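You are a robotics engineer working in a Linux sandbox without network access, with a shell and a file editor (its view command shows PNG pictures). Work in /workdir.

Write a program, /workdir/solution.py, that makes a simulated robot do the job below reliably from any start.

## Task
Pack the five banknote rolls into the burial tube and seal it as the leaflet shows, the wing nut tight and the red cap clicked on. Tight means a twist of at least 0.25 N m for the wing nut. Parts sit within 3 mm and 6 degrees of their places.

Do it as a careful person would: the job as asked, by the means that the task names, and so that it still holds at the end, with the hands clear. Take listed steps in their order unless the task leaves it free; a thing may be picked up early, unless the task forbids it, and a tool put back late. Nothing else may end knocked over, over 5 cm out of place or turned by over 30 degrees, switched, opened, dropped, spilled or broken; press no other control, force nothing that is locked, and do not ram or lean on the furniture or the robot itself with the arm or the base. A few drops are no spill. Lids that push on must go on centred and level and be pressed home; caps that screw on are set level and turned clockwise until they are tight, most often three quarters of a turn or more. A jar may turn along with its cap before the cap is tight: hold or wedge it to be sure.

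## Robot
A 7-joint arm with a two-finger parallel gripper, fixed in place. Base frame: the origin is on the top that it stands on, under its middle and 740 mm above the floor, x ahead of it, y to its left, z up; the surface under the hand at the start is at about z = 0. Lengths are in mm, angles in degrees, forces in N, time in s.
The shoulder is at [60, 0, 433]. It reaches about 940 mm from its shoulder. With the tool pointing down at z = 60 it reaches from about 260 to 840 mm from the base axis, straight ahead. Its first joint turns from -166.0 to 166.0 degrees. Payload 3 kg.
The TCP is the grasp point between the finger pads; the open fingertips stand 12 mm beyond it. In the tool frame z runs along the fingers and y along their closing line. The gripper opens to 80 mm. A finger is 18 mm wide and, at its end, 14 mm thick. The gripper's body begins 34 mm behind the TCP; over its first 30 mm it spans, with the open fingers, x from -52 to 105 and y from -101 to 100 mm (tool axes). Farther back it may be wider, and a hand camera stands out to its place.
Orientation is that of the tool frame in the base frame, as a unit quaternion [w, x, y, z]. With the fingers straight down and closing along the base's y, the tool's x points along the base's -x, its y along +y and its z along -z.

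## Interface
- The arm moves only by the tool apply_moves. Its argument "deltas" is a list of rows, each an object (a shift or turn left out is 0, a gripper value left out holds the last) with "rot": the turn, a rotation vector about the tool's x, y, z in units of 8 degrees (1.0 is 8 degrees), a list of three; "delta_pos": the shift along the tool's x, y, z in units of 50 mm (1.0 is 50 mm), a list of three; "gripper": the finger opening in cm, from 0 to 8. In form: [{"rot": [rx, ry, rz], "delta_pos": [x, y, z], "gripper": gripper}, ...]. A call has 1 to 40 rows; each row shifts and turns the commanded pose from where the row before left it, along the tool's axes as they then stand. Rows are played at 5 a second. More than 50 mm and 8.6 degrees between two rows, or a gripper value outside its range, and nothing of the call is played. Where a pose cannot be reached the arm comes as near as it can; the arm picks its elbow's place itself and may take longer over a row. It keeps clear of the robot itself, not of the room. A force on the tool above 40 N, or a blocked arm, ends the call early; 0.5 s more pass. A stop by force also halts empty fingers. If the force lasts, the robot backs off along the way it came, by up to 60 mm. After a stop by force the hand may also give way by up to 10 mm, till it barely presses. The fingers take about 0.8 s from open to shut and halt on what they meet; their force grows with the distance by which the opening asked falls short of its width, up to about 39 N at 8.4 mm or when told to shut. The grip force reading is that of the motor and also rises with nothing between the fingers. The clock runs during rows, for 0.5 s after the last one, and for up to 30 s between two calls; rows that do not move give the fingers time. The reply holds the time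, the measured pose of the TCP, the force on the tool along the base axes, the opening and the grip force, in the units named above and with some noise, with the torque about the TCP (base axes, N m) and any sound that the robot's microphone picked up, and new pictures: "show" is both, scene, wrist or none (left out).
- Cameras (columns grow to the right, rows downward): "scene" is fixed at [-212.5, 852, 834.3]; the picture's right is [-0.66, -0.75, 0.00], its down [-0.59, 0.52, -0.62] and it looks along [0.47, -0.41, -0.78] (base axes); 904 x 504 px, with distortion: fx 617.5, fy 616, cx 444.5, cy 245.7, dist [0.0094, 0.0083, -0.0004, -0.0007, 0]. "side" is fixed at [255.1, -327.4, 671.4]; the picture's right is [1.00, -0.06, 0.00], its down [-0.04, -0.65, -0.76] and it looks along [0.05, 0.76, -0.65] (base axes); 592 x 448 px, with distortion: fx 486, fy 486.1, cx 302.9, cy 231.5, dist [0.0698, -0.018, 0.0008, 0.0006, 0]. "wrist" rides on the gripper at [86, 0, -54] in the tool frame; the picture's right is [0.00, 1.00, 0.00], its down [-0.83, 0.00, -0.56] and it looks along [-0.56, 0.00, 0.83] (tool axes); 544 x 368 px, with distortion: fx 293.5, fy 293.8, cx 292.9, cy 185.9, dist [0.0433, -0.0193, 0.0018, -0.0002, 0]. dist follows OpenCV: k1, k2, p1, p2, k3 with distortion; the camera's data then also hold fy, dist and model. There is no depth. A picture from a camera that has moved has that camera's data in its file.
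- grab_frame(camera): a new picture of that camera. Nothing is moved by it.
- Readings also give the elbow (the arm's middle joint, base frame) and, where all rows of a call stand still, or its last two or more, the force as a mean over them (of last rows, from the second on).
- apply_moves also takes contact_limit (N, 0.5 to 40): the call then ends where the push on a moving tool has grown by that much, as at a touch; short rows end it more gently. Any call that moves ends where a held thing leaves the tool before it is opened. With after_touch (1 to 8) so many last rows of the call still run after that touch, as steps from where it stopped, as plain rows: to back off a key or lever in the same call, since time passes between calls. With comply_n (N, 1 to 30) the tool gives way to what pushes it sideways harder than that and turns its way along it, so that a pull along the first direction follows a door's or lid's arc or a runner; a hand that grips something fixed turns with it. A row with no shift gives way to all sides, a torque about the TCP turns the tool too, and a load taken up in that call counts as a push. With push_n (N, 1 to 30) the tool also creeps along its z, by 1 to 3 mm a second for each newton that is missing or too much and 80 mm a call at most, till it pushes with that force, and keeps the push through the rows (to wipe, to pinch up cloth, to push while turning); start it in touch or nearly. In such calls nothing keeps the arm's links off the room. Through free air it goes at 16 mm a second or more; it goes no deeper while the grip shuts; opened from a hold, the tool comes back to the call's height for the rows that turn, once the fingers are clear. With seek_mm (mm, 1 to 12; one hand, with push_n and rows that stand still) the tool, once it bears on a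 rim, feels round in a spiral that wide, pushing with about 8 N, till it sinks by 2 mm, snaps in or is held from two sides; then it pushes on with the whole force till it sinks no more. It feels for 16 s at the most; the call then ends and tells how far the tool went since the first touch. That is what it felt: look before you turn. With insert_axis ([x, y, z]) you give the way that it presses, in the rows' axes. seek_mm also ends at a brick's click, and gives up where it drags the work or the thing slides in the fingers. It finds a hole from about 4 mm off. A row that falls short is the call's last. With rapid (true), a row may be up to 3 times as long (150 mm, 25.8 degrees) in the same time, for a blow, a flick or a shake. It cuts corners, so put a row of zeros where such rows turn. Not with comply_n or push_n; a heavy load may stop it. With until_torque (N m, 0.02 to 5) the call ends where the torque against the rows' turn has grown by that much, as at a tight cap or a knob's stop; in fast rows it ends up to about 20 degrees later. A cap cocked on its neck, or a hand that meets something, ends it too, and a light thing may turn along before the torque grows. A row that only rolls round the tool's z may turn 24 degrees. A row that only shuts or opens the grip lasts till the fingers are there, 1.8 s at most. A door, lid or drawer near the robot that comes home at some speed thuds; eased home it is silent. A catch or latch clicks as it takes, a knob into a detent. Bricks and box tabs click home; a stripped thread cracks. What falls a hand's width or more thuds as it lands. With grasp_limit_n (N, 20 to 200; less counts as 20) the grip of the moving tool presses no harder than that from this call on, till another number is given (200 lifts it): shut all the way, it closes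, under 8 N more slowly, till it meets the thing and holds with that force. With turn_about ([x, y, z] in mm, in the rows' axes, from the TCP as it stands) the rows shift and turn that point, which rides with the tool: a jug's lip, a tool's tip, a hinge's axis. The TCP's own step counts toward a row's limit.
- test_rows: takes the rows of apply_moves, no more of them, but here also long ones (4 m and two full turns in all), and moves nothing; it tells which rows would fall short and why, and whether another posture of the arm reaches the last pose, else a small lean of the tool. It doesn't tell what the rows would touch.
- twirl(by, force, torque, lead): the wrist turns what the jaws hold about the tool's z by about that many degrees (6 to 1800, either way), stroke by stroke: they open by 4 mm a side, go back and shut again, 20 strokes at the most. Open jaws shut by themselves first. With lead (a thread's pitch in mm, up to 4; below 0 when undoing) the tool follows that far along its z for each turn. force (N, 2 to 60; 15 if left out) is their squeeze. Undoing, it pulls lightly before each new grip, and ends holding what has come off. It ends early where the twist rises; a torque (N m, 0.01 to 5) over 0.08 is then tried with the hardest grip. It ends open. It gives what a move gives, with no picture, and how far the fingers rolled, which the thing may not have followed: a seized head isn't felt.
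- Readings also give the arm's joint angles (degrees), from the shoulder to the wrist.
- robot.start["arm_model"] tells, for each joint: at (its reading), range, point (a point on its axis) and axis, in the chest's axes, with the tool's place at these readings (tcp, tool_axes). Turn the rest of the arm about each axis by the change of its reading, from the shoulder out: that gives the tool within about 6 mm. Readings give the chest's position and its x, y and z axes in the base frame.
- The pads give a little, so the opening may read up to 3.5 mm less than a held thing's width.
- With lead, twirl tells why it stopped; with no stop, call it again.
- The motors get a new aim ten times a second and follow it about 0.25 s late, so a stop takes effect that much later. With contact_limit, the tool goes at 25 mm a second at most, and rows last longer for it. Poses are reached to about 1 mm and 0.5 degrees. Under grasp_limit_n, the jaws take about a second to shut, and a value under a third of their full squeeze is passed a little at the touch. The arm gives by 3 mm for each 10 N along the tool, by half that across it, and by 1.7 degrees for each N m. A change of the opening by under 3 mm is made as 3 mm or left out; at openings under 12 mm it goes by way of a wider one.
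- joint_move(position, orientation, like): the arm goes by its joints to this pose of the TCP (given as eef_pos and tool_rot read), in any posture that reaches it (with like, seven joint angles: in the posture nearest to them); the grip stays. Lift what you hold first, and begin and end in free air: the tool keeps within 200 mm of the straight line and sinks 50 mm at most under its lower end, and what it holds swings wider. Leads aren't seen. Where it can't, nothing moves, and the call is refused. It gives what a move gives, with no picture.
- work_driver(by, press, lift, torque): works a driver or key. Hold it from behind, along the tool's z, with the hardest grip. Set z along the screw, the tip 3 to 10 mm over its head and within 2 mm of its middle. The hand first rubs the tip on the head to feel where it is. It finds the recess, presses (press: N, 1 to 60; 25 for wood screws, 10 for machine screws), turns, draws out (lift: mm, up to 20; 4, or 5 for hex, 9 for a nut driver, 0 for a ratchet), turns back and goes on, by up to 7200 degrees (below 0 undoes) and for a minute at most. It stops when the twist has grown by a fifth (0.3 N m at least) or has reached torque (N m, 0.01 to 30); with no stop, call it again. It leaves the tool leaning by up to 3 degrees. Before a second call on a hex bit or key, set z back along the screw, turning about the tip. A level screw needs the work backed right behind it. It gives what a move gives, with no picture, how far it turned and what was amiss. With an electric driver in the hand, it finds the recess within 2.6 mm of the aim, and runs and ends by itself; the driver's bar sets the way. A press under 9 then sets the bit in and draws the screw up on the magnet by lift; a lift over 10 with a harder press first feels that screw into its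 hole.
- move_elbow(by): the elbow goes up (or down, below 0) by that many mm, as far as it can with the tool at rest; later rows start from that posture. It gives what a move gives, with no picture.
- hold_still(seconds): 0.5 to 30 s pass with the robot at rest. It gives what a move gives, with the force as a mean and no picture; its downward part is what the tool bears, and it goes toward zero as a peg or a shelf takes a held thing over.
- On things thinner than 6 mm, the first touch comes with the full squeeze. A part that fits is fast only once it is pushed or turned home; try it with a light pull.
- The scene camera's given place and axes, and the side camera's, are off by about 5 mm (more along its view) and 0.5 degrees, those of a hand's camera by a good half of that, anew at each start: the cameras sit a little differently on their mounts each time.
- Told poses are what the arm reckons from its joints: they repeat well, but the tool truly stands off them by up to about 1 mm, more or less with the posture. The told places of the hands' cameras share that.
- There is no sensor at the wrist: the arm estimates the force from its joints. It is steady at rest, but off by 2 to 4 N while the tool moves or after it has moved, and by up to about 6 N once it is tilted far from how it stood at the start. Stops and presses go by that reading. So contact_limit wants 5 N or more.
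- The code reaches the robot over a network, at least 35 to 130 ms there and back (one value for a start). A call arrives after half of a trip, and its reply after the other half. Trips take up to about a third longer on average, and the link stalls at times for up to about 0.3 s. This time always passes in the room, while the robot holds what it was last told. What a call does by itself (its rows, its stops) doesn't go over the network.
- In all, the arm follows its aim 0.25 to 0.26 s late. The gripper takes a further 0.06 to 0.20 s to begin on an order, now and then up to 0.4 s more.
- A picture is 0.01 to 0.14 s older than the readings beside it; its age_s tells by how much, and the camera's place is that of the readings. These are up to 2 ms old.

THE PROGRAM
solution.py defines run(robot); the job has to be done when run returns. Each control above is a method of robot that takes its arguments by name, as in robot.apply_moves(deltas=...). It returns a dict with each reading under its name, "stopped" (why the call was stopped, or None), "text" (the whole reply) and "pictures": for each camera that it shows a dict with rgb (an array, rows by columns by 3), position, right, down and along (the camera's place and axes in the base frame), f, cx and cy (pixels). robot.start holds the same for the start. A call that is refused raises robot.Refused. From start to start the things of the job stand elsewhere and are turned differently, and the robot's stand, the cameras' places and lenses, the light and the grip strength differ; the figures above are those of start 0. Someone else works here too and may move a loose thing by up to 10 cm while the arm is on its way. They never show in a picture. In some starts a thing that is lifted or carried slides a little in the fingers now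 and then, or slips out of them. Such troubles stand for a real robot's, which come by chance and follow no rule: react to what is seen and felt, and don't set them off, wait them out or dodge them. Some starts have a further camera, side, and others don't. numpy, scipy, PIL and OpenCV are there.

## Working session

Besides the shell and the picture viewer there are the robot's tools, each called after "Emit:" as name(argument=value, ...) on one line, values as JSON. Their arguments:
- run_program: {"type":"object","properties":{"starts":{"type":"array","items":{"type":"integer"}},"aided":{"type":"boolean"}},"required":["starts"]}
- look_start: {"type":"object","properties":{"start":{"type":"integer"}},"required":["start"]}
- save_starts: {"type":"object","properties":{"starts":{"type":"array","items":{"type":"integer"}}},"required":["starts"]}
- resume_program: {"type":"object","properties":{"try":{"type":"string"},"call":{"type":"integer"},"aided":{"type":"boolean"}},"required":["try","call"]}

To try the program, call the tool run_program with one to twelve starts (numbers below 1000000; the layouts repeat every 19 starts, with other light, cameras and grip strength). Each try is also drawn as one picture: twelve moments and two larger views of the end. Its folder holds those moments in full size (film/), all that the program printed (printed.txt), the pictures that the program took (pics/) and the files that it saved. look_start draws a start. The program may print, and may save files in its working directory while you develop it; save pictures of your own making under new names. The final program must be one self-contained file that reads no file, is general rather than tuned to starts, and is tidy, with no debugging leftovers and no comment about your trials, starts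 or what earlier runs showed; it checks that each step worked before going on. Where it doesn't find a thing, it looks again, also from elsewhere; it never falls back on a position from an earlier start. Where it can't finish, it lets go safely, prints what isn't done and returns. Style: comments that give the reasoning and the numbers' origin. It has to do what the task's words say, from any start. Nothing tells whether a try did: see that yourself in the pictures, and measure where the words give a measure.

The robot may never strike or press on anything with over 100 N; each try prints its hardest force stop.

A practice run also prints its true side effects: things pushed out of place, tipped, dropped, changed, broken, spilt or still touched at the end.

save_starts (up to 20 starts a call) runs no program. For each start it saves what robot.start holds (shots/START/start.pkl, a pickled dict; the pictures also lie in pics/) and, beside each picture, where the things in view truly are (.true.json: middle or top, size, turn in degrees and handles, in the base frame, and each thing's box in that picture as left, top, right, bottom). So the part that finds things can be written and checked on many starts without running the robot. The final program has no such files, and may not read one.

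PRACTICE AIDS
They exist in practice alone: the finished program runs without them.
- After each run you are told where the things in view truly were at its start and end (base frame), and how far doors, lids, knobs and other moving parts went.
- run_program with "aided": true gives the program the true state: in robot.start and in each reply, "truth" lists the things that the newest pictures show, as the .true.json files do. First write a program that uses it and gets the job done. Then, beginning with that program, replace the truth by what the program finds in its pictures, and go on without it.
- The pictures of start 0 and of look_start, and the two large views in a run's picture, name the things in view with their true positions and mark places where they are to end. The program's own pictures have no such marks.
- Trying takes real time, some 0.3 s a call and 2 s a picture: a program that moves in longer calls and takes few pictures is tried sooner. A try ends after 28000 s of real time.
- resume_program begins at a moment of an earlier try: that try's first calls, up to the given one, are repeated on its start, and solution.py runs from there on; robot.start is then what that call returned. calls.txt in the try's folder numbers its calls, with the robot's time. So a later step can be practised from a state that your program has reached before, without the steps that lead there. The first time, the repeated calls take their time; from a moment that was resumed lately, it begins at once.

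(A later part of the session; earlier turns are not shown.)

```bash
cd /workdir; cat src/h_hand.py
```

```text
# ---------------------------------------------------------------------------------------------
# Taking parts and putting them down

# The squeeze in N: gentle for paper and for the thin cap, the gripper's full force for the rest.
FULL_SQUEEZE = 200
SQUEEZE = {"roll": 26, "cap": 26}
TOUCH = 7       # N; the force reading is off by up to 4 N while the arm moves


def unspun(found, before):
    """A round part's turn about its own axis cannot be seen, so it stays as it was taken to be."""
    if found.name in SYMMETRY:
        return found
    return Thing(found.shape, pose(swing(before.T[:3, 2], found.T[:3, 2])[:3, :3] @ before.T[:3, :3], found.T[:3, 3]))


class Hands(Bench):
    def relocated(self, thing, views):
        """The thing as fresh pictures show it, close to where it was thought to be."""
        others, small = self.screens(thing), thing.name in SMALL
        flat = min(abs(wrap(tilt_of(thing.T), 90)), abs(tilt_of(thing.T) - LYING["nut"])) < 0.5
        slack = np.array([2, 2, 0, 0, 0, 5] if flat else [2, 2, 1, 2, 2, 4])
        found = thing
        for size in (1, 0.4) if small else ():
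            found = best_motion(found, shakes(found.middle, size * slack), views, others, "fine")[1]
        found = fit(found, views, others, 1.5 * slack, (2, 1.5) if small else (5, 3.5, 2.5, 1.5))
        merit, sights = merit_of(found, views[-1:], others), evidence(found, views[-1:], others)[1]
        self.trace("relocated", thing=thing, found=found, views=views, merit=merit, sights=sights)
        if sights > 0.25 and merit < 0.7 * sure(thing.name):
            raise Trouble(f"the {thing.name} is not where it was")
        return self.replace(thing, unspun(found, thing))

    def take(self, thing, hold, berth):
        """Go over the thing, look again from two heights, grip it and lift it."""
        arm, opening, self.hold = self.arm, hold.width + hold.spare, hold
        self.travel(berth.q)
        views = [self.look(opening=80)]
        self.review(views[0], thing)
        thing = self.relocated(thing, views)
        above = raised(thing.T @ berth.turned_by @ hold.T, 60)
        if arm.aim[2, 3] > above[2, 3] + 30:
            wide = room(np.array(between(above, arm.aim, 20, 10)), 80, self.things()).min() > 3
            arm.glide(above, opening=80 if wide else opening)
            views.append(self.look())
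            self.review(views[-1], thing)
            thing = self.relocated(thing, views)
        tool = thing.T @ berth.turned_by @ hold.T
        if room(tool[None], opening, self.things(thing))[0] < 0.8:
            tool = raised(tool, lowest_lift(tool[None], opening, self.things(thing), (0, 1.5))[0][0])
        if room(np.array(between(arm.aim, tool, 10, 10)), opening, self.things(thing)).min() < 0.3:
            raise Trouble(f"there is no room to take the {thing.name}")
        arm.glide(raised(tool, min(30, arm.aim[2, 3] - tool[2, 3])), opening=opening, speed=60)
        stopped = arm.move(tool, speed=25, contact_limit=TOUCH + 1)
        if stopped and norm(arm.tool[:3, 3] - tool[:3, 3]) > 2:
            raise Trouble(f"the fingers met something on the way to the {thing.name}")
        arm.clicked = False
        arm.grip(0, grasp_limit_n=SQUEEZE.get(thing.name, FULL_SQUEEZE))
        self.trace("gripped", goal=tool)
        if not self.grips():
            arm.grip(opening)
            raise Trouble(f"the {thing.name} is not between the fingers")
        self.loose.remove(thing)
        self.held = Thing(thing.shape, inv(tool) @ thing.T @ berth.turned_by)
        arm.glide((raised(arm.aim, 12), 40), raised(arm.aim, berth.top[2, 3] - arm.aim[2, 3]), speed=120, loaded=True)

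    def grips(self):
        """The pads give and have grooves, so the opening may read up to 3.5 mm too little."""
        return max(1, self.hold.width - 5) < self.arm.width < self.hold.width + 3

    def study_load(self, view):
        """Measure how the part sits in the fingers."""
        tool = self.arm.tool
        thing = self.held.moved(tool)
        if hidden(thing.skin, view.eye, self.things(), 1).mean() > 0.15:
            return      # the rod can get between the camera and the load
        found, merit = pose_in_hand(thing, view, tool, put(tool, Z * PAD))
        self.trace("in hand", thing=thing, found=unspun(found, thing), views=[view], merit=merit)
        if not self.grips() or merit < 0.13:
            raise Trouble(f"the {thing.name} is not seen in the hand")
        self.held = unspun(found, thing).moved(inv(tool))

    def stack_error(self, view):
        """Where this picture shows the foot and what is built on it, as a motion from where they
        are thought to be. It takes up the arm's own error in this posture."""
        group = [self.foot, self.frame] + self.built
        motion = correction(group, [view], self.screens(*group), [2, 2, 0.5, 0.1, 0.1, 0.3], (4, 3, 2, 1.5))
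        self.trace("stack", thing=self.foot, found=self.foot.moved(motion), views=[view], group=[t.moved(motion) for t in group])
        return motion

    def watch_carrier(self, view):
        """The carrier has play on the rod and turns freely. Note how a picture shows it and its
        rolls now; returns that motion."""
        error, others = self.stack_error(view), self.screens(*self.built[2:])
        group = [t.moved(error) for t in self.built[2:]]
        turns = slides(group[0].T, [0], [0], range(-20, 21))
        merit = sum(matches(t, turns, [view], others + [o for o in group if o is not t]) * (0.3 if t.name == "roll" else 1)
                    for t in group)     # a roll has play in its cup, so it counts for less
        motion = turns[merit.argmax()]
        group = [t.moved(motion) for t in group]
        likeness, sights = evidence(group[0], [view], others + group[1:])
        if sights < 0.25 or likeness < 0.5 * sure("carrier"):
            return np.eye(4)    # with the camera's side of the hand down, it is out of view from high up
        motion = inv(error) @ correction(group, [view], others, [0.5, 0.5, 0, 0, 0, 2], (3, 2, 1.5)) @ motion @ error
        self.trace("cups", thing=self.built[2].moved(error), found=self.built[2].moved(error @ motion), views=[view], group=[t.moved(error @ motion) for t in self.built[2:]], like=likeness, sights=sights, off=wrap(heading_of((motion @ self.built[2].T)[:, 0]) - self.heading, 72))
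        self.built[2:] = [t.moved(motion) for t in self.built[2:]]
        return motion

    def aim_load(self, berth):
        """Look at the load and at its goal; returns the hand pose that would seat it."""
        view, goal = self.look(), berth.goal
        self.study_load(view)
        if goal.depth and self.held.name == "roll":
            goal.T = self.watch_carrier(view) @ goal.T
        return (self.stack_error(view) if goal.depth else np.eye(4)) @ goal.T @ berth.turned_by @ inv(self.held.T)

    def bring(self, berth):
        """Carry the part to just above where it first meets something; returns the seating pose."""
        self.travel(berth.q)
        seat, depth = self.aim_load(berth), berth.goal.depth or berth.goal.fall[1]
        way = [raised(seat, max(berth.top[2, 3] - seat[2, 3], depth + 12)), raised(seat, depth + 8)]
        if room(np.array(between(*way, 10, 10)), self.arm.width, self.things()).min() < -1:
            raise Trouble(f"there is no room for the hand with the {self.held.name}")
        self.arm.glide(*way, speed=120)
        if berth.goal.depth:
            seat = self.aim_load(berth)
            self.arm.glide(raised(seat, depth + 4), speed=30)
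        return seat

    def lower(self, berth, seat):
        """Lower the part till it is home, or as far as the hand has room. Where it catches on a
        rim, feel round for the way in."""
        arm, name, goal = self.arm, self.held.name, berth.goal
        (lift,), (clear,) = lowest_lift(seat[None], self.hold.width + 8, self.things(), goal.fall)
        if clear < -1 and goal.depth:
            raise Trouble(f"there is no room for the hand with the {name}")
        aimed = seat[:2, 3]
        for feel in (True, True, False):
            # Slowly where it enters and where it lands, as a stop comes 0.25 s late.
            inside = max(lift, arm.tool[2, 3] - seat[2, 3] - 10)
            way = [(inside, 12), (max(lift, min(inside, 4)), 25), (lift or -2.5, 8)]
            stopped = arm.move(*((raised(seat, h), pace) for h, pace in way), contact_limit=TOUCH, loaded=True)
            self.trace("lowered", goal=seat, lift=lift)
            if not self.grips():
                raise Trouble(f"the {name} left the fingers on its way in")
            if not stopped or arm.tool[2, 3] < seat[2, 3] + max(lift + 2.5, 4 if goal.peek else 6):
                return
            if not (feel and goal.depth):
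                raise Trouble(f"the {name} does not go down to its place")
            arm.move(rest=2, loaded=True, push_n=8, seek_mm=3, insert_axis=(-arm.tool[2, :3]).tolist())
            self.trace("felt", goal=seat, text=arm.reply["stopped"])
            arm.aim = arm.tool
            seat = shift((arm.tool[:3, 3] - seat[:3, 3]) * [1, 1, 0]) @ seat
            if norm(seat[:2, 3] - aimed) > 7:
                raise Trouble(f"the {name} slid off beside its place")

    def press(self, force, way):
        """Press straight down, slowly as the stop comes 0.25 s late, and ease off again. The arm
        gives by up to half a millimetre for each newton."""
        arm, give = self.arm, force / 2 + 2
        if not arm.move(raised(arm.aim, -way - give), speed=6, contact_limit=force, loaded=True):
            arm.move(raised(arm.aim, give), speed=25, loaded=True)
        self.trace("pressed", text=self.arm.reply["stopped"])

    def let_go(self, height):
        """Open just enough, and leave straight up."""
        arm = self.arm
        arm.grip(self.hold.width + 8)
        self.held = None
        arm.aim = arm.tool if arm.astray() else arm.aim
        arm.glide((raised(arm.aim, 16), 40), raised(arm.aim, max(20, height - arm.aim[2, 3])))

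    def back_off(self):
        """After trouble: up and clear. A load that is gone has fallen about where it was."""
        arm = self.arm
        arm.move(rest=2, loaded=True)
        if self.held and not self.grips():
            lost, self.held = self.held.moved(arm.tool), None
            self.loose.append(Thing(lost.shape, raised(lost.T, self.level(lost.middle) - lost.skin[:, 2].min()), doubt=True))
        top = aloft(arm.tool, self.body(), self.things())
        arm.move((raised(arm.tool, 16), 40), top, speed=100)

    def trace(self, *what, **data):
        pass
```

```bash
cd /workdir; cat src/c_arm.py src/g_plan.py
```

```text
# ---------------------------------------------------------------------------------------------
# The robot's body. Lengths and ranges are those of robot.start["arm_model"] with all joints at 0;
# the joints turn about z and y by turns.

SHOULDER = np.array([60.0, 0.0, 433.0])
LINKS = np.array([[0, 0, 0], [0, 0, 0], [0, 0, 316], [82.5, 0, 0], [-82.5, 0, 384], [0, 0, 0],
                  [-88, 0, 207]], float)
RANGES = np.array([[-164, 164], [-99, 99], [-164, 164], [6, 174], [-164, 164], [-33, 179],
                   [-209, 119]], float)

# The stand: plate, column and camera mast. Then the arm's own foot.
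STAND = Thing(Shape([box((-210, 153), (-130, 215), (66, 101)), Tube(95, 0, 70),
                     Tube(38, 100, 1500, at=(-160, 170))], 40), np.eye(4))
TRUNK = Thing(Shape([Tube(76, 100, 250, at=(60, 0)), box((-100, 60), (-95, 95), (100, 235)),
                     Tube(66, 250, 400, at=(60, 0))]), np.eye(4))

# Balls that cover the links: (joint, x, y, z, radius) in the frame behind that joint.
BALLS = np.array([
    (0, 0, -68, 0, 60), (0, 0, 0, 0, 62), (0, 0, 68, 0, 60), (0, 0, -35, -65, 60),
    (1, 0, 35, 65, 60), (1, 0, 0, 135, 60), (2, 0, 0, -110, 60), (2, 25, 20, -55, 60),
    (3, 0, 58, 0, 56), (3, 0, 0, 0, 58), (3, 0, -58, 0, 56), (3, -50, -25, 50, 60),
    (4, 0, 0, -275, 60), (4, 0, 10, -220, 60), (4, 0, 48, -175, 48), (4, 0, 75, -130, 42),
    (4, 0, 85, -90, 42), (4, 0, 85, -48, 46), (4, 0, 80, 0, 53), (4, 0, 35, 0, 55),
    (5, 0, -8, 0, 53), (5, -45, 0, 0, 52), (5, -88, 0, -40, 49), (5, -88, 0, -5, 49),
    (5, -88, 0, 35, 48), (6, 0, 0, -135, 49), (6, 16, -62, -124, 29), (6, -16, -62, -124, 29),
    (6, 0, 62, -113, 16), (6, 0, 90, -113, 16),
    (6, 0, -72, -68, 42), (6, 0, 0, -68, 42), (6, 0, 72, -68, 42), (6, 92, 0, -66, 24),
    (6, -38, 0, -62, 26), (6, 0, 45, -10, 24), (6, 0, -45, -10, 24)], float)
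UPPER_ARM, FOREARM, WRIST, HAND = slice(0, 8), slice(8, 17), slice(17, 30), slice(30, None)


def lattice(block, pitch):
    """Points all over a block of eight corners that are listed as by box()."""
    c = block.corners.reshape(2, 2, 2, 3)
    counts = [int(np.ceil(norm(np.diff(c, axis=k), axis=-1).max() / pitch)) + 1 for k in range(3)]
    weights = [np.c_[np.linspace(1, 0, n), np.linspace(0, 1, n)] for n in counts]
    outer = np.ones(counts, bool)
    outer[1:-1, 1:-1, 1:-1] = False
    return np.einsum("ia,jb,kc,abcd->ijkd", *weights, c)[outer]


def fingers(opening):
    """Tip, slanting shank and root of both fingers, in the tool frame."""
    pieces = [((-9, 9), [(0, 12), (0, -3.5), (14, 12), (14, -3.5)]),
              ((-10, 10), [(6, -3.5), (15, -24), (15.5, -3.5), (31, -24)]),
              ((-10.5, 10.5), [(12, -24), (12, -34), (31, -24), (31, -34)])]
    return [Block([(x, side * (opening / 2 + out), z) for x in xs for out, z in outline])
            for side in (1, -1) for xs, outline in pieces]


# The palm, the box on its back, the camera and its stalk.
HAND_BODY = np.concatenate([lattice(block, 7.5) for block in (
    Block([(s * x, y, z) for s in (-1, 1) for y in (-101, 101) for x, z in ((19, -34), (27, -104))]),
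    box((-52, -24), (-16, 16), (-82, -42)),
    prism([(73, -64), (99, -47), (86, -86), (112, -68)], (-14, 14)),
    prism([(24, -102), (24, -87), (84, -81), (78, -68)], (-6, 6)))])


@lru_cache(maxsize=None)
def finger_points(opening):
    return np.concatenate([lattice(block, 5.0) for block in fingers(opening)])


def hand_points(opening):
    return np.concatenate([HAND_BODY, finger_points(round(opening * 2) / 2)])


def frames(q):
    """The poses behind the seven joints, the last being the tool's; q may hold many postures."""
    q = np.asarray(q, float)
    out = np.zeros(q.shape + (4, 4))
    place, R = SHOULDER, np.eye(3)
    for i in range(7):
        place, R = place + R @ LINKS[i], R @ spin(1 if i % 2 else 2, q[..., i])
        out[..., i, :3, :3], out[..., i, :3, 3], out[..., i, 3, 3] = R, place, 1
    return out


def headroom(q):
    """Degrees left to each joint. The elbow's lower end is the straight arm, at 27 degrees."""
    low = np.maximum(RANGES[:, 0], [-999, -999, -999, 27, -999, -999, -999])
    return np.minimum(q - low, RANGES[:, 1] - q)


def postures(T):
    """All postures that reach a tool pose, found in closed form for each angle of the last joint:
    that fixes the wrist's middle, whose distance gives the elbow, and so on inward."""
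    q7 = np.arange(*RANGES[6], 1.5)
    F6 = T[:3, :3] @ spin(2, -q7)
    wrist = T[:3, 3] - F6 @ LINKS[6] - SHOULDER
    upper, lower = LINKS[2] + LINKS[3], LINKS[4]
    cosine = ((wrist ** 2).sum(1) - upper @ upper - lower @ lower) / (2 * norm(upper) * norm(lower))
    found = []
    with np.errstate(invalid="ignore"):
        q4 = np.degrees(np.arccos(cosine) + np.arccos(unit(upper) @ unit(lower)))
        in4, in6 = spin(1, -q4) @ upper + lower, np.einsum("nji,nj->ni", F6, wrist)
        roll = np.degrees(np.arcsin(-in6[:, 1] / in4[:, 0]))
        for q5 in (roll, wrap(180 - roll)):
            q6 = np.arctan2(in4[:, 0] * np.cos(np.radians(q5)), in4[:, 2]) - np.arctan2(in6[:, 0], in6[:, 2])
            q6 = wrap(np.degrees(q6) - RANGES[5].mean()) + RANGES[5].mean()
            F3 = F6 @ spin(1, -q6) @ spin(2, -q5) @ spin(1, -q4)
            for s in (1, -1):
                shoulder = np.degrees([np.arctan2(s * F3[:, 1, 2], s * F3[:, 0, 2]), s * np.arccos(F3[:, 2, 2]),
                                       np.arctan2(s * F3[:, 2, 1], -s * F3[:, 2, 0])])
                found.append(np.c_[shoulder.T, q4, q5, q6, q7])
        found = np.concatenate(found)
        return found[(headroom(found) > 3).all(1)]


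def follow(q, path):
    """The postures that rows along a path lead to: the arm takes the least joint motion."""
    trail = [q]
    scale = np.array([0.003] * 3 + [1.0] * 3)      # brings mm and radians to a like size
    for T in path:
        for _ in range(2):
            F = frames(q)
            axes = np.where((np.arange(7) % 2)[:, None], F[..., :3, 1], F[..., :3, 2])
            tool = F[:, 6]
            J = np.concatenate([np.cross(axes, tool[:, None, :3, 3] - F[..., :3, 3]), axes], -1) * scale
            error = np.c_[T[:3, 3] - tool[:, :3, 3], np.cross(tool[:, :3, :3], T[:3, :3], axis=-2).sum(-1) / 2]
            weights = np.linalg.solve(np.swapaxes(J, 1, 2) @ J + 1e-5 * np.eye(6), (error * scale)[..., None])
            q = q + np.degrees(J @ weights)[..., 0]
        trail.append(q)
    return np.stack(trail, 1)


def arm_gap(q, things):
    """The least gap of the arm's links to the things and to the robot itself."""
    F = frames(q)[..., BALLS[:, 0].astype(int), :, :]
    P, r = np.einsum("...ij,...j->...i", F[..., :3, :3], BALLS[:, 1:4]) + F[..., :3, 3], BALLS[:, 4]
    links, outer = slice(4, HAND.start), slice(WRIST.start, None)
    least = np.minimum(gap(P[..., links, :], things, r[links]), gap(P[..., outer, :], [TRUNK], r[outer]))
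    for a, b in ((UPPER_ARM, outer), (FOREARM, HAND)):
        apart = norm(P[..., a, None, :] - P[..., None, b, :], axis=-1) - r[a, None] - r[b]
        least = np.minimum(least, apart.min((-1, -2)))
    return least


def strain(q):
    """How awkward a posture is: joints near their ends, the elbow or wrist swung out."""
    return (0.25 * (np.clip(16 - headroom(q), 0, None) ** 2).sum(-1)
            + 0.25 * np.abs(q[..., 2]) + 0.15 * np.abs(q[..., 4]) + np.clip(np.abs(q[..., 4]) - 110, 0, None))


def journey(a, b):
    """The effort of a joint move, in degrees; the last joint alone does little harm."""
    return norm((b - a) * [1, 1, 1, 1, 0.8, 0.8, 0.5], axis=-1)


ARM_MARGIN = 10.0       # the balls are generous, so the true gap is wider


def best_posture(path, things, near, spare=3.0):
    """The cost and the postures along a path of tool poses, or None where the arm can't make it
    with spare degrees left to each joint. The path begins at its tightest pose; rows retrace it
    the same way in both directions."""
    q = postures(path[0])
    if not len(q):
        return None
    q = q[np.argsort(strain(q) + 0.2 * journey(near, q))]
    _, first = np.unique((q / 14).round(), axis=0, return_index=True)
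    steps = [T for A, B in zip(path, path[1:]) for T in between(A, B, 20, 10)]
    trails = follow(q[np.sort(first)[:40]], steps)
    arrives = norm(frames(trails[:, -1])[:, 6, :3, 3] - path[-1][:3, 3], axis=1) < 1
    trails = trails[arrives & (headroom(trails).min((1, 2)) > spare)]
    if not len(trails):
        return None
    clear = arm_gap(trails, things).min(1)
    cost = strain(trails).max(1) + 0.2 * journey(near, trails[:, -1]) + 2 * np.clip(25 - clear, 0, None)
    cost[clear < ARM_MARGIN] = np.inf
    best = cost.argmin()
    return (cost[best], trails[best]) if np.isfinite(cost[best]) else None


def route(start, goal, things, points):
    """Postures to pass so that joint moves from start to goal keep the arm and the points (the
    hand and its load, in the tool frame) clear: straight, or by way of postures out of a cloud
    that lies above the straight way. Branches grow through the cloud from both ends till they meet."""
    def room(q):
        tool = put(frames(q)[..., 6, :, :], points)     # the robot refuses to come within 26 mm of its trunk
        return np.min([gap(tool, things), gap(tool, [TRUNK]) - 8, arm_gap(q, things) + 12], axis=0)

    margin = min(22.0, room(np.array([start, goal])).min() - 2)

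    def free(a, b):
        way = np.linspace(a, b, int(np.abs(b - a).max() / 2.5) + 2)
        return all(room(part).min() >= margin for part in (way[::6], way))

    if free(start, goal):
        return [goal]
    cloud = np.concatenate([follow(q[None], between(T, raised(T, 280), 20, 10))[0, 2::3]
                            for q in np.linspace(start, goal, 5) for T in [frames(q)[6]]])
    random, trees = np.random.default_rng(0), ([[start]], [[goal]])

    def length(way):        # each stop costs time too
        return journey(np.array(way[:-1]), np.array(way[1:])).sum() + 25 * len(way)

    for spread in (0, 12, 25, 40, 60, 60):
        stops = np.repeat(cloud, 3, axis=0) + random.normal(0, spread, (3 * len(cloud), 7)) if spread else cloud
        for tree, q in itertools.product(trees, stops[(headroom(stops).min(1) > 4) & (room(stops) > margin)]):
            nearest = min(tree, key=lambda branch: journey(branch[-1], q))
            tree += itertools.islice((branch + [q] for branch in (tree[0], nearest) if free(branch[-1], q)), 1)
        pairs = sorted(itertools.product(*trees), key=lambda pair: journey(pair[0][-1], pair[1][-1]))[:150]
        for out, back in sorted(pairs, key=lambda pair: length(pair[0] + pair[1][::-1])):
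            if free(out[-1], back[-1]):
                return out[1:] + back[::-1][np.array_equal(out[-1], back[-1]):]
    raise Trouble("no clear way for the arm")


def straight_legs(a, b):
    """A joint move in legs that joint_move takes as they are: it allows 200 mm of bulge and
    50 mm of sag."""
    P = frames(np.linspace(a, b, 15))[:, 6, :3, 3]
    bulge = norm(P - np.linspace(P[0], P[-1], 15), axis=1).max()
    if bulge < 150 and P[:, 2].min() > min(P[0, 2], P[-1, 2]) - 30:
        return [b]
    return straight_legs(a, (a + b) / 2) + straight_legs((a + b) / 2, b)


class Arm:
    """The robot's controls in the base frame. Rows count from the commanded pose, kept in aim."""

    def __init__(self, robot):
        self.robot, self.clicked = robot, False
        self.note(robot.start)
        self.aim = self.tool

    def note(self, reply):
        w, x, y, z = reply["tool_rot"]
        self.reply, self.width = reply, reply["width"]
        self.tool = pose(Rotation.from_quat([x, y, z, w]).as_matrix(), reply["eef_pos"])
        self.q, self.force = np.array(reply["joint angles"]), np.array(reply["force"])
        self.clicked |= bool(re.search("heard: .*(snap|click)", reply.get("text", "")))
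        return reply

    def astray(self):
        """Poses are reached to 1 mm and 0.5 degrees; more means a load or a lost aim."""
        return norm(self.tool[:3, 3] - self.aim[:3, 3]) > 1.6 or norm(twist(self.tool, self.aim)) > 0.9

    def move(self, *targets, speed=200.0, sweep=8.0, opening=None, rest=0, loaded=False, **options):
        """Straight lines through the targets at speed mm/s; a target may be a pair (pose, speed).
        Returns why the call was stopped, or None. Unless loaded, a lost aim is taken anew."""
        if not loaded and self.astray():
            self.aim = self.tool
        path = [self.aim]
        for target in targets:
            T, pace = target if isinstance(target, tuple) else (target, speed)
            path += between(path[-1], T, pace / 5, sweep)
        rows = [{"rot": (twist(A, B) / 8).round(6).tolist(), "delta_pos": (put(inv(A), B[:3, 3]) / 50).round(6).tolist()}
                for A, B in zip(path, path[1:])] + [{} for _ in range(rest)]
        if opening is not None:
            rows[0]["gripper"] = float(np.clip(opening, 0, 80)) / 10
        show = options.pop("show", None)
        for first in range(0, len(rows), 40):
            extra = {"show": show} if show and first + 40 >= len(rows) else {}
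            reply = self.note(self.robot.apply_moves(deltas=rows[first:first + 40], **options, **extra))
            if reply["stopped"]:
                self.aim = self.tool
                return reply["stopped"]
        self.aim = path[-1]
        return None

    def glide(self, *targets, **options):
        """A move through free air, which has to arrive."""
        stopped = self.move(*targets, **options)
        if stopped or norm(self.tool[:3, 3] - self.aim[:3, 3]) > 5:
            raise Trouble(f"the hand did not arrive ({stopped})")

    def grip(self, opening, **options):
        self.move(opening=opening, rest=1, loaded=True, **options)

    def travel(self, goal, things, points):
        """Go to a posture by the joints, round the things."""
        for stop in route(self.q, goal, things, points):
            for q in straight_legs(self.q, stop):
                self.leg(q)

    def leg(self, q, halvings=3):
        """One joint move. A refused one is made in halves, and a refused short one by rows."""
        T = frames(q)[6]
        x, y, z, w = Rotation.from_matrix(T[:3, :3]).as_quat().tolist()
        try:
            self.note(self.robot.joint_move(position=T[:3, 3].tolist(), orientation=[w, x, y, z], like=q.tolist()))
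        except self.robot.Refused:
            if not halvings:
                return self.glide(T)
            self.leg((self.q + q) / 2, halvings - 1)
            return self.leg(q, halvings - 1)
        self.aim = self.tool if self.reply["stopped"] else T
        if self.reply["stopped"]:
            raise Trouble(f"the arm was stopped on its way ({self.reply['stopped']})")


# ---------------------------------------------------------------------------------------------
# Ways to hold the parts, and the choice among them

PAD, FINGERTIP = 4.3, 12.0      # the middle and the end of the 18 x 15.5 mm pads, beyond the TCP


def pad_drop(lean):
    """How far the pads' lowest corner is under their middle."""
    return 7.75 * np.cos(np.radians(lean)) + 9 * abs(np.sin(np.radians(lean)))


def pinch(pad, lean, heading=0):
    """The hand pose that has the pads' middle at a point."""
    return shift(pad) @ stance(heading, lean) @ shift(-Z * PAD)


class Hold:
    """The tool's pose in a part's frame. The part is width wide there; the jaws come and go with
    spare mm more."""

    def __init__(self, T, width, spare=14, cost=0.0):
        self.T, self.width, self.spare, self.cost = T, width, spare, cost


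# With the fingers straight down the rod would strike the palm long before the big parts are home.
# Leaning by about 40 degrees lets it pass between the palm and the camera. Lying parts are taken
# with the hand leaning one way, so that it leans the other way once they stand.
STEEP = (38, 43, 47)
HOLDS = {
    "ring": [Hold(pinch((0, y, pad_drop(a) + z), a), 6, 16, 10 * (z + 2))
             for a in STEEP + (0, 20, -20) for y in (-55, 55) for z in (-2, 0.8)],
    "puck": [Hold(pinch((2, 0, pad_drop(a) + z), a), 54, cost=4 * z)
             for a in STEEP + (0, 10, 20, 30, -10, -20, -28) for z in (2, 5)],
    "carrier": [Hold(pinch((1, 0, 42), a, heading), 16) for a in STEEP[:2] + (0,) for heading in range(0, 72, 12)],
    "roll": [Hold(pinch((2 * np.sign(a), 0, 57 if abs(a) < 40 else 52), a), 24, 13, 0.2 * abs(a))
             for a in (12, 24, 34, 44, 62, 0, -28, -43, -52)],
    "pipe": [Hold(pinch((0, y, 104), a), 3, 16) for a in STEEP[:2] + (0, -20) for y in (-53.6, 53.6)],
    "lid": [Hold(pinch((1, 0, pad_drop(a) + 18), a), 43, 12) for a in STEEP[:2] + (0, 20, -20)],
    "washer": [Hold(pinch((0, 0, pad_drop(a) + 1.6), a), 30, cost=0.5 * abs(a)) for a in (0, 10, -10, 20, -20, 30)],
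    "nut": [Hold(pinch((0, 0, pad_drop(0) + 1.6), 0), 18)],
    "cap": [Hold(pinch((6 * np.sign(a), 0, 15), a), 15, cost=0.3 * abs(a)) for a in (-43, -50, -58, 62, 70)]
    + [Hold(pinch((0, 0, 20), 0), 15)],
}
SYMMETRY = {"carrier": 72, "nut": 180}      # all others are round; they are tried every 10 degrees


class Goal:
    """A pose for a part. The part goes in straight down through its last depth mm, and is let go
    between fall[0] and fall[1] mm above the pose."""

    def __init__(self, T, depth=0.0, fall=(0.0, 0.0), cost=0.0, peek=False):
        self.T, self.depth, self.fall, self.cost, self.peek = T, depth, fall, cost, peek


class Berth:
    """Where the hand takes or leaves a part that is turned so at its goal: the hand's pose when it
    is clear above it (top), and the posture that the joint move there ends in."""

    def __init__(self, cost, goal, turned_by, top, q):
        self.cost, self.goal, self.turned_by, self.top, self.q = cost, goal, turned_by, top, q


def room(tools, opening, things):
    """The gap that hand poses leave. The body needs 2.5 mm more than the fingers, being farther
    from the camera; table and board are so well known that fingertips may come 3 mm nearer."""
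    floors = [t for t in things if t.shape in (TABLE, BOARD)]
    tips = put(tools, finger_points(opening))
    return np.min([gap(put(tools, HAND_BODY), things, far=8) - 2.5, gap(tips, floors, far=2) * 3,
                   gap(tips, [t for t in things if t not in floors], far=6)], axis=0)


TIGHT = 1.5     # the least room to plan with: the arm is true to about 1 mm


def lowest_lift(tools, opening, things, fall):
    """For each hand pose, the least lift within fall that leaves room, and the room there. Things
    stand on the table, so room only grows with the lift."""
    def lifted(heights):
        return room(tools + heights[:, None, None] * (shift(Z) - np.eye(4)), opening, things)

    low, high = (np.full(len(tools), float(h)) for h in fall)
    enough = np.minimum(TIGHT + 0.5, lifted(high) - 0.1)
    high = np.where(lifted(low) >= enough, low, high)
    while (high - low).max() > 0.4:
        middle = (low + high) / 2
        good = lifted(middle) >= enough
        low, high = np.where(good, low, middle), np.where(good, middle, high)
    return high, lifted(high + 3 * (high > fall[0]))


def aloft(tool, points, things):
    """The hand pose raised till the points are at travel height and well clear of all."""
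    tool = raised(tool, max(20, TRAVEL_HEIGHT - put(tool, points)[:, 2].min()))
    for _ in range(14):
        if gap(put(tool, points), things) > 20:
            break
        tool = raised(tool, 12)
    return tool


def best_berth(shape, hold, goals, things, near, taken=None):
    """The best way to have the hand at one of the goals with this hold, or None. taken is the part
    itself where it is still to be taken."""
    opening = hold.width + (hold.spare if taken else 8)
    turns, options = [turn(Z * a) for a in range(0, 360, SYMMETRY.get(shape.name, 10))], []
    for goal in goals:
        tools = goal.T @ np.array(turns) @ hold.T
        keep = np.flatnonzero((tools[:, 2, 2] < 0.1) & (np.abs(tools[:, 2, 1]) < 0.37))     # jaws about level
        if len(keep):
            keep = keep[room(shift(Z * goal.fall[1]) @ tools[keep], opening, things) >= TIGHT]
        if len(keep):
            lifts, rooms = lowest_lift(tools[keep], opening, things, goal.fall)
            costs = goal.cost + 0.5 * lifts + 8 * np.clip(4.5 - rooms, 0, None) + 60 * np.abs(tools[keep, 2, 1])
            options += [(cost, goal, turns[k], raised(tools[k], lift)) for cost, k, lift in zip(costs, keep, lifts)]
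    points = np.concatenate([hand_points(80)[::3], put(inv(hold.T), shape.skin)])
    best = None
    for cost, goal, turned_by, tool in sorted(options, key=lambda o: o[0]):
        if best and cost + 10 > best.cost:
            break
        if not len(postures(tool)):
            continue
        top = aloft(raised(goal.T @ turned_by @ hold.T, goal.depth), points, things)
        way = np.array(between(tool, top, 15, 10))
        if min(room(way, opening, things).min(), room(tool[None], hold.width, things)[0] + 1) < TIGHT:
            continue
        if taken and room(way[:4], opening, [taken]).min() < 1:
            continue
        # From beside the rod the camera sees its tip, which the part hides from straight above.
        ahead = unit((tool[:3, 3] - put(tool, X)) * [1, 1, 0])
        gate = shift(ahead * (shape.high[0] + 30) * (goal.peek and tool[2, 0] > -0.35)) @ top
        found = best_posture([tool, top, gate], things, near) if gap(put(gate, points), things + [TRUNK]) > 12 else None
        if found and (best is None or cost + found[0] < best.cost):
            best = Berth(cost + found[0], goal, turned_by, top, found[1][-1])
    return best


def contacts(part):
    """Pairs of opposite points where the jaws can take a part however it lies, each with a cost."""
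    if part.name == "nut":      # across the hub, or on the wing tips
        return [(put(part.T, [P, P * [-1, -1, 1]]), 50) for P in np.array([(0, 9, 7), (24.5, 0, 16)])]
    if abs(part.T[2, 2]) > 0.9 or part.name not in ("roll", "cap"):
        return []
    radius, length = part.shape.high[::2]
    across = np.outer([1, -1], radius * unit(np.cross(Z, part.T[:3, 2])))
    stations = (length / 2, 9, length - 9) if part.name == "roll" else (length / 2,)
    return ([(put(part.T, Z * z) + across, 50 + 0.3 * abs(z - length / 2)) for z in stations]
            + [(put(part.T, [0 * Z, length * Z]) + Z * radius / 4, 80)])


def free_holds(part, things):
    """Holds for a part as it happens to lie: about level jaws, leaning either way, and as low as
    there is room. Best are those where both points of contact lie well inside the pads."""
    holds = []
    for (P, cost), side, lean in itertools.product(contacts(part), (90, -90), (-26, -13, 0, 15, 30, 40, 48)):
        span = P[0] - P[1]
        ahead, width = np.cross(Z, unit(span)), norm(span[:2])
        tools = np.array([pinch(P.mean(0) + ahead * way, lean, heading_of(span) + side) for way in (0, -3, 3)])
        lifts, clear = lowest_lift(tools, width + 13, things, (0, 12))
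        tools[:, 2, 3] += lifts
        inside = ([9, 7.75] - np.abs(put(inv(tools), P)[..., ::2] - [0, PAD])).min((1, 2)) - 99 * (clear < TIGHT)
        if inside.max() > -0.5 and abs(unit(span)[2]) < 0.4:    # steeper, it would slide on the pads
            holds.append(Hold(inv(part.T) @ tools[inside.argmax()], width, 13, cost - 4 * inside.max()))
    return holds


class Choice:
    """The ways to take one of some like parts, each worked out when it is first needed. Holds that
    have led to trouble (shunned) are used only if the others are much worse."""

    def __init__(self, parts, things, near, shunned=()):
        self.others = {part: [t for t in things if t is not part] for part in parts}
        self.ways = sorted(((hold.cost + 60 * shunned.count(hold), hold, part) for part in parts
                            for hold in HOLDS[part.name] + free_holds(part, self.others[part])), key=lambda way: way[0])
        self.near, self.takes = near, {}

    def take(self, part, hold):
        if (part, hold) not in self.takes:
            self.takes[part, hold] = best_berth(part.shape, hold, [Goal(part.T)], self.others[part], self.near, part)
        return self.takes[part, hold]

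    def transfer(self, goals):
        """The best part to take, its hold, and the berths for taking it and for leaving it at one
        of the goals; or None."""
        best, leaves = (np.inf,), {}
        for cost, hold, part in self.ways:
            leave = leaves.get(hold, False)
            if leave is None or cost + (leave.cost if leave else 5) + 8 > best[0]:
                continue
            take = self.take(part, hold)
            if take and not leave:
                leave = leaves[hold] = best_berth(part.shape, hold, goals, self.others[part], take.q)
            if take and leave and cost + take.cost + leave.cost < best[0]:
                best = cost + take.cost + leave.cost, part, hold, take, leave
        return best[1:] or None
```

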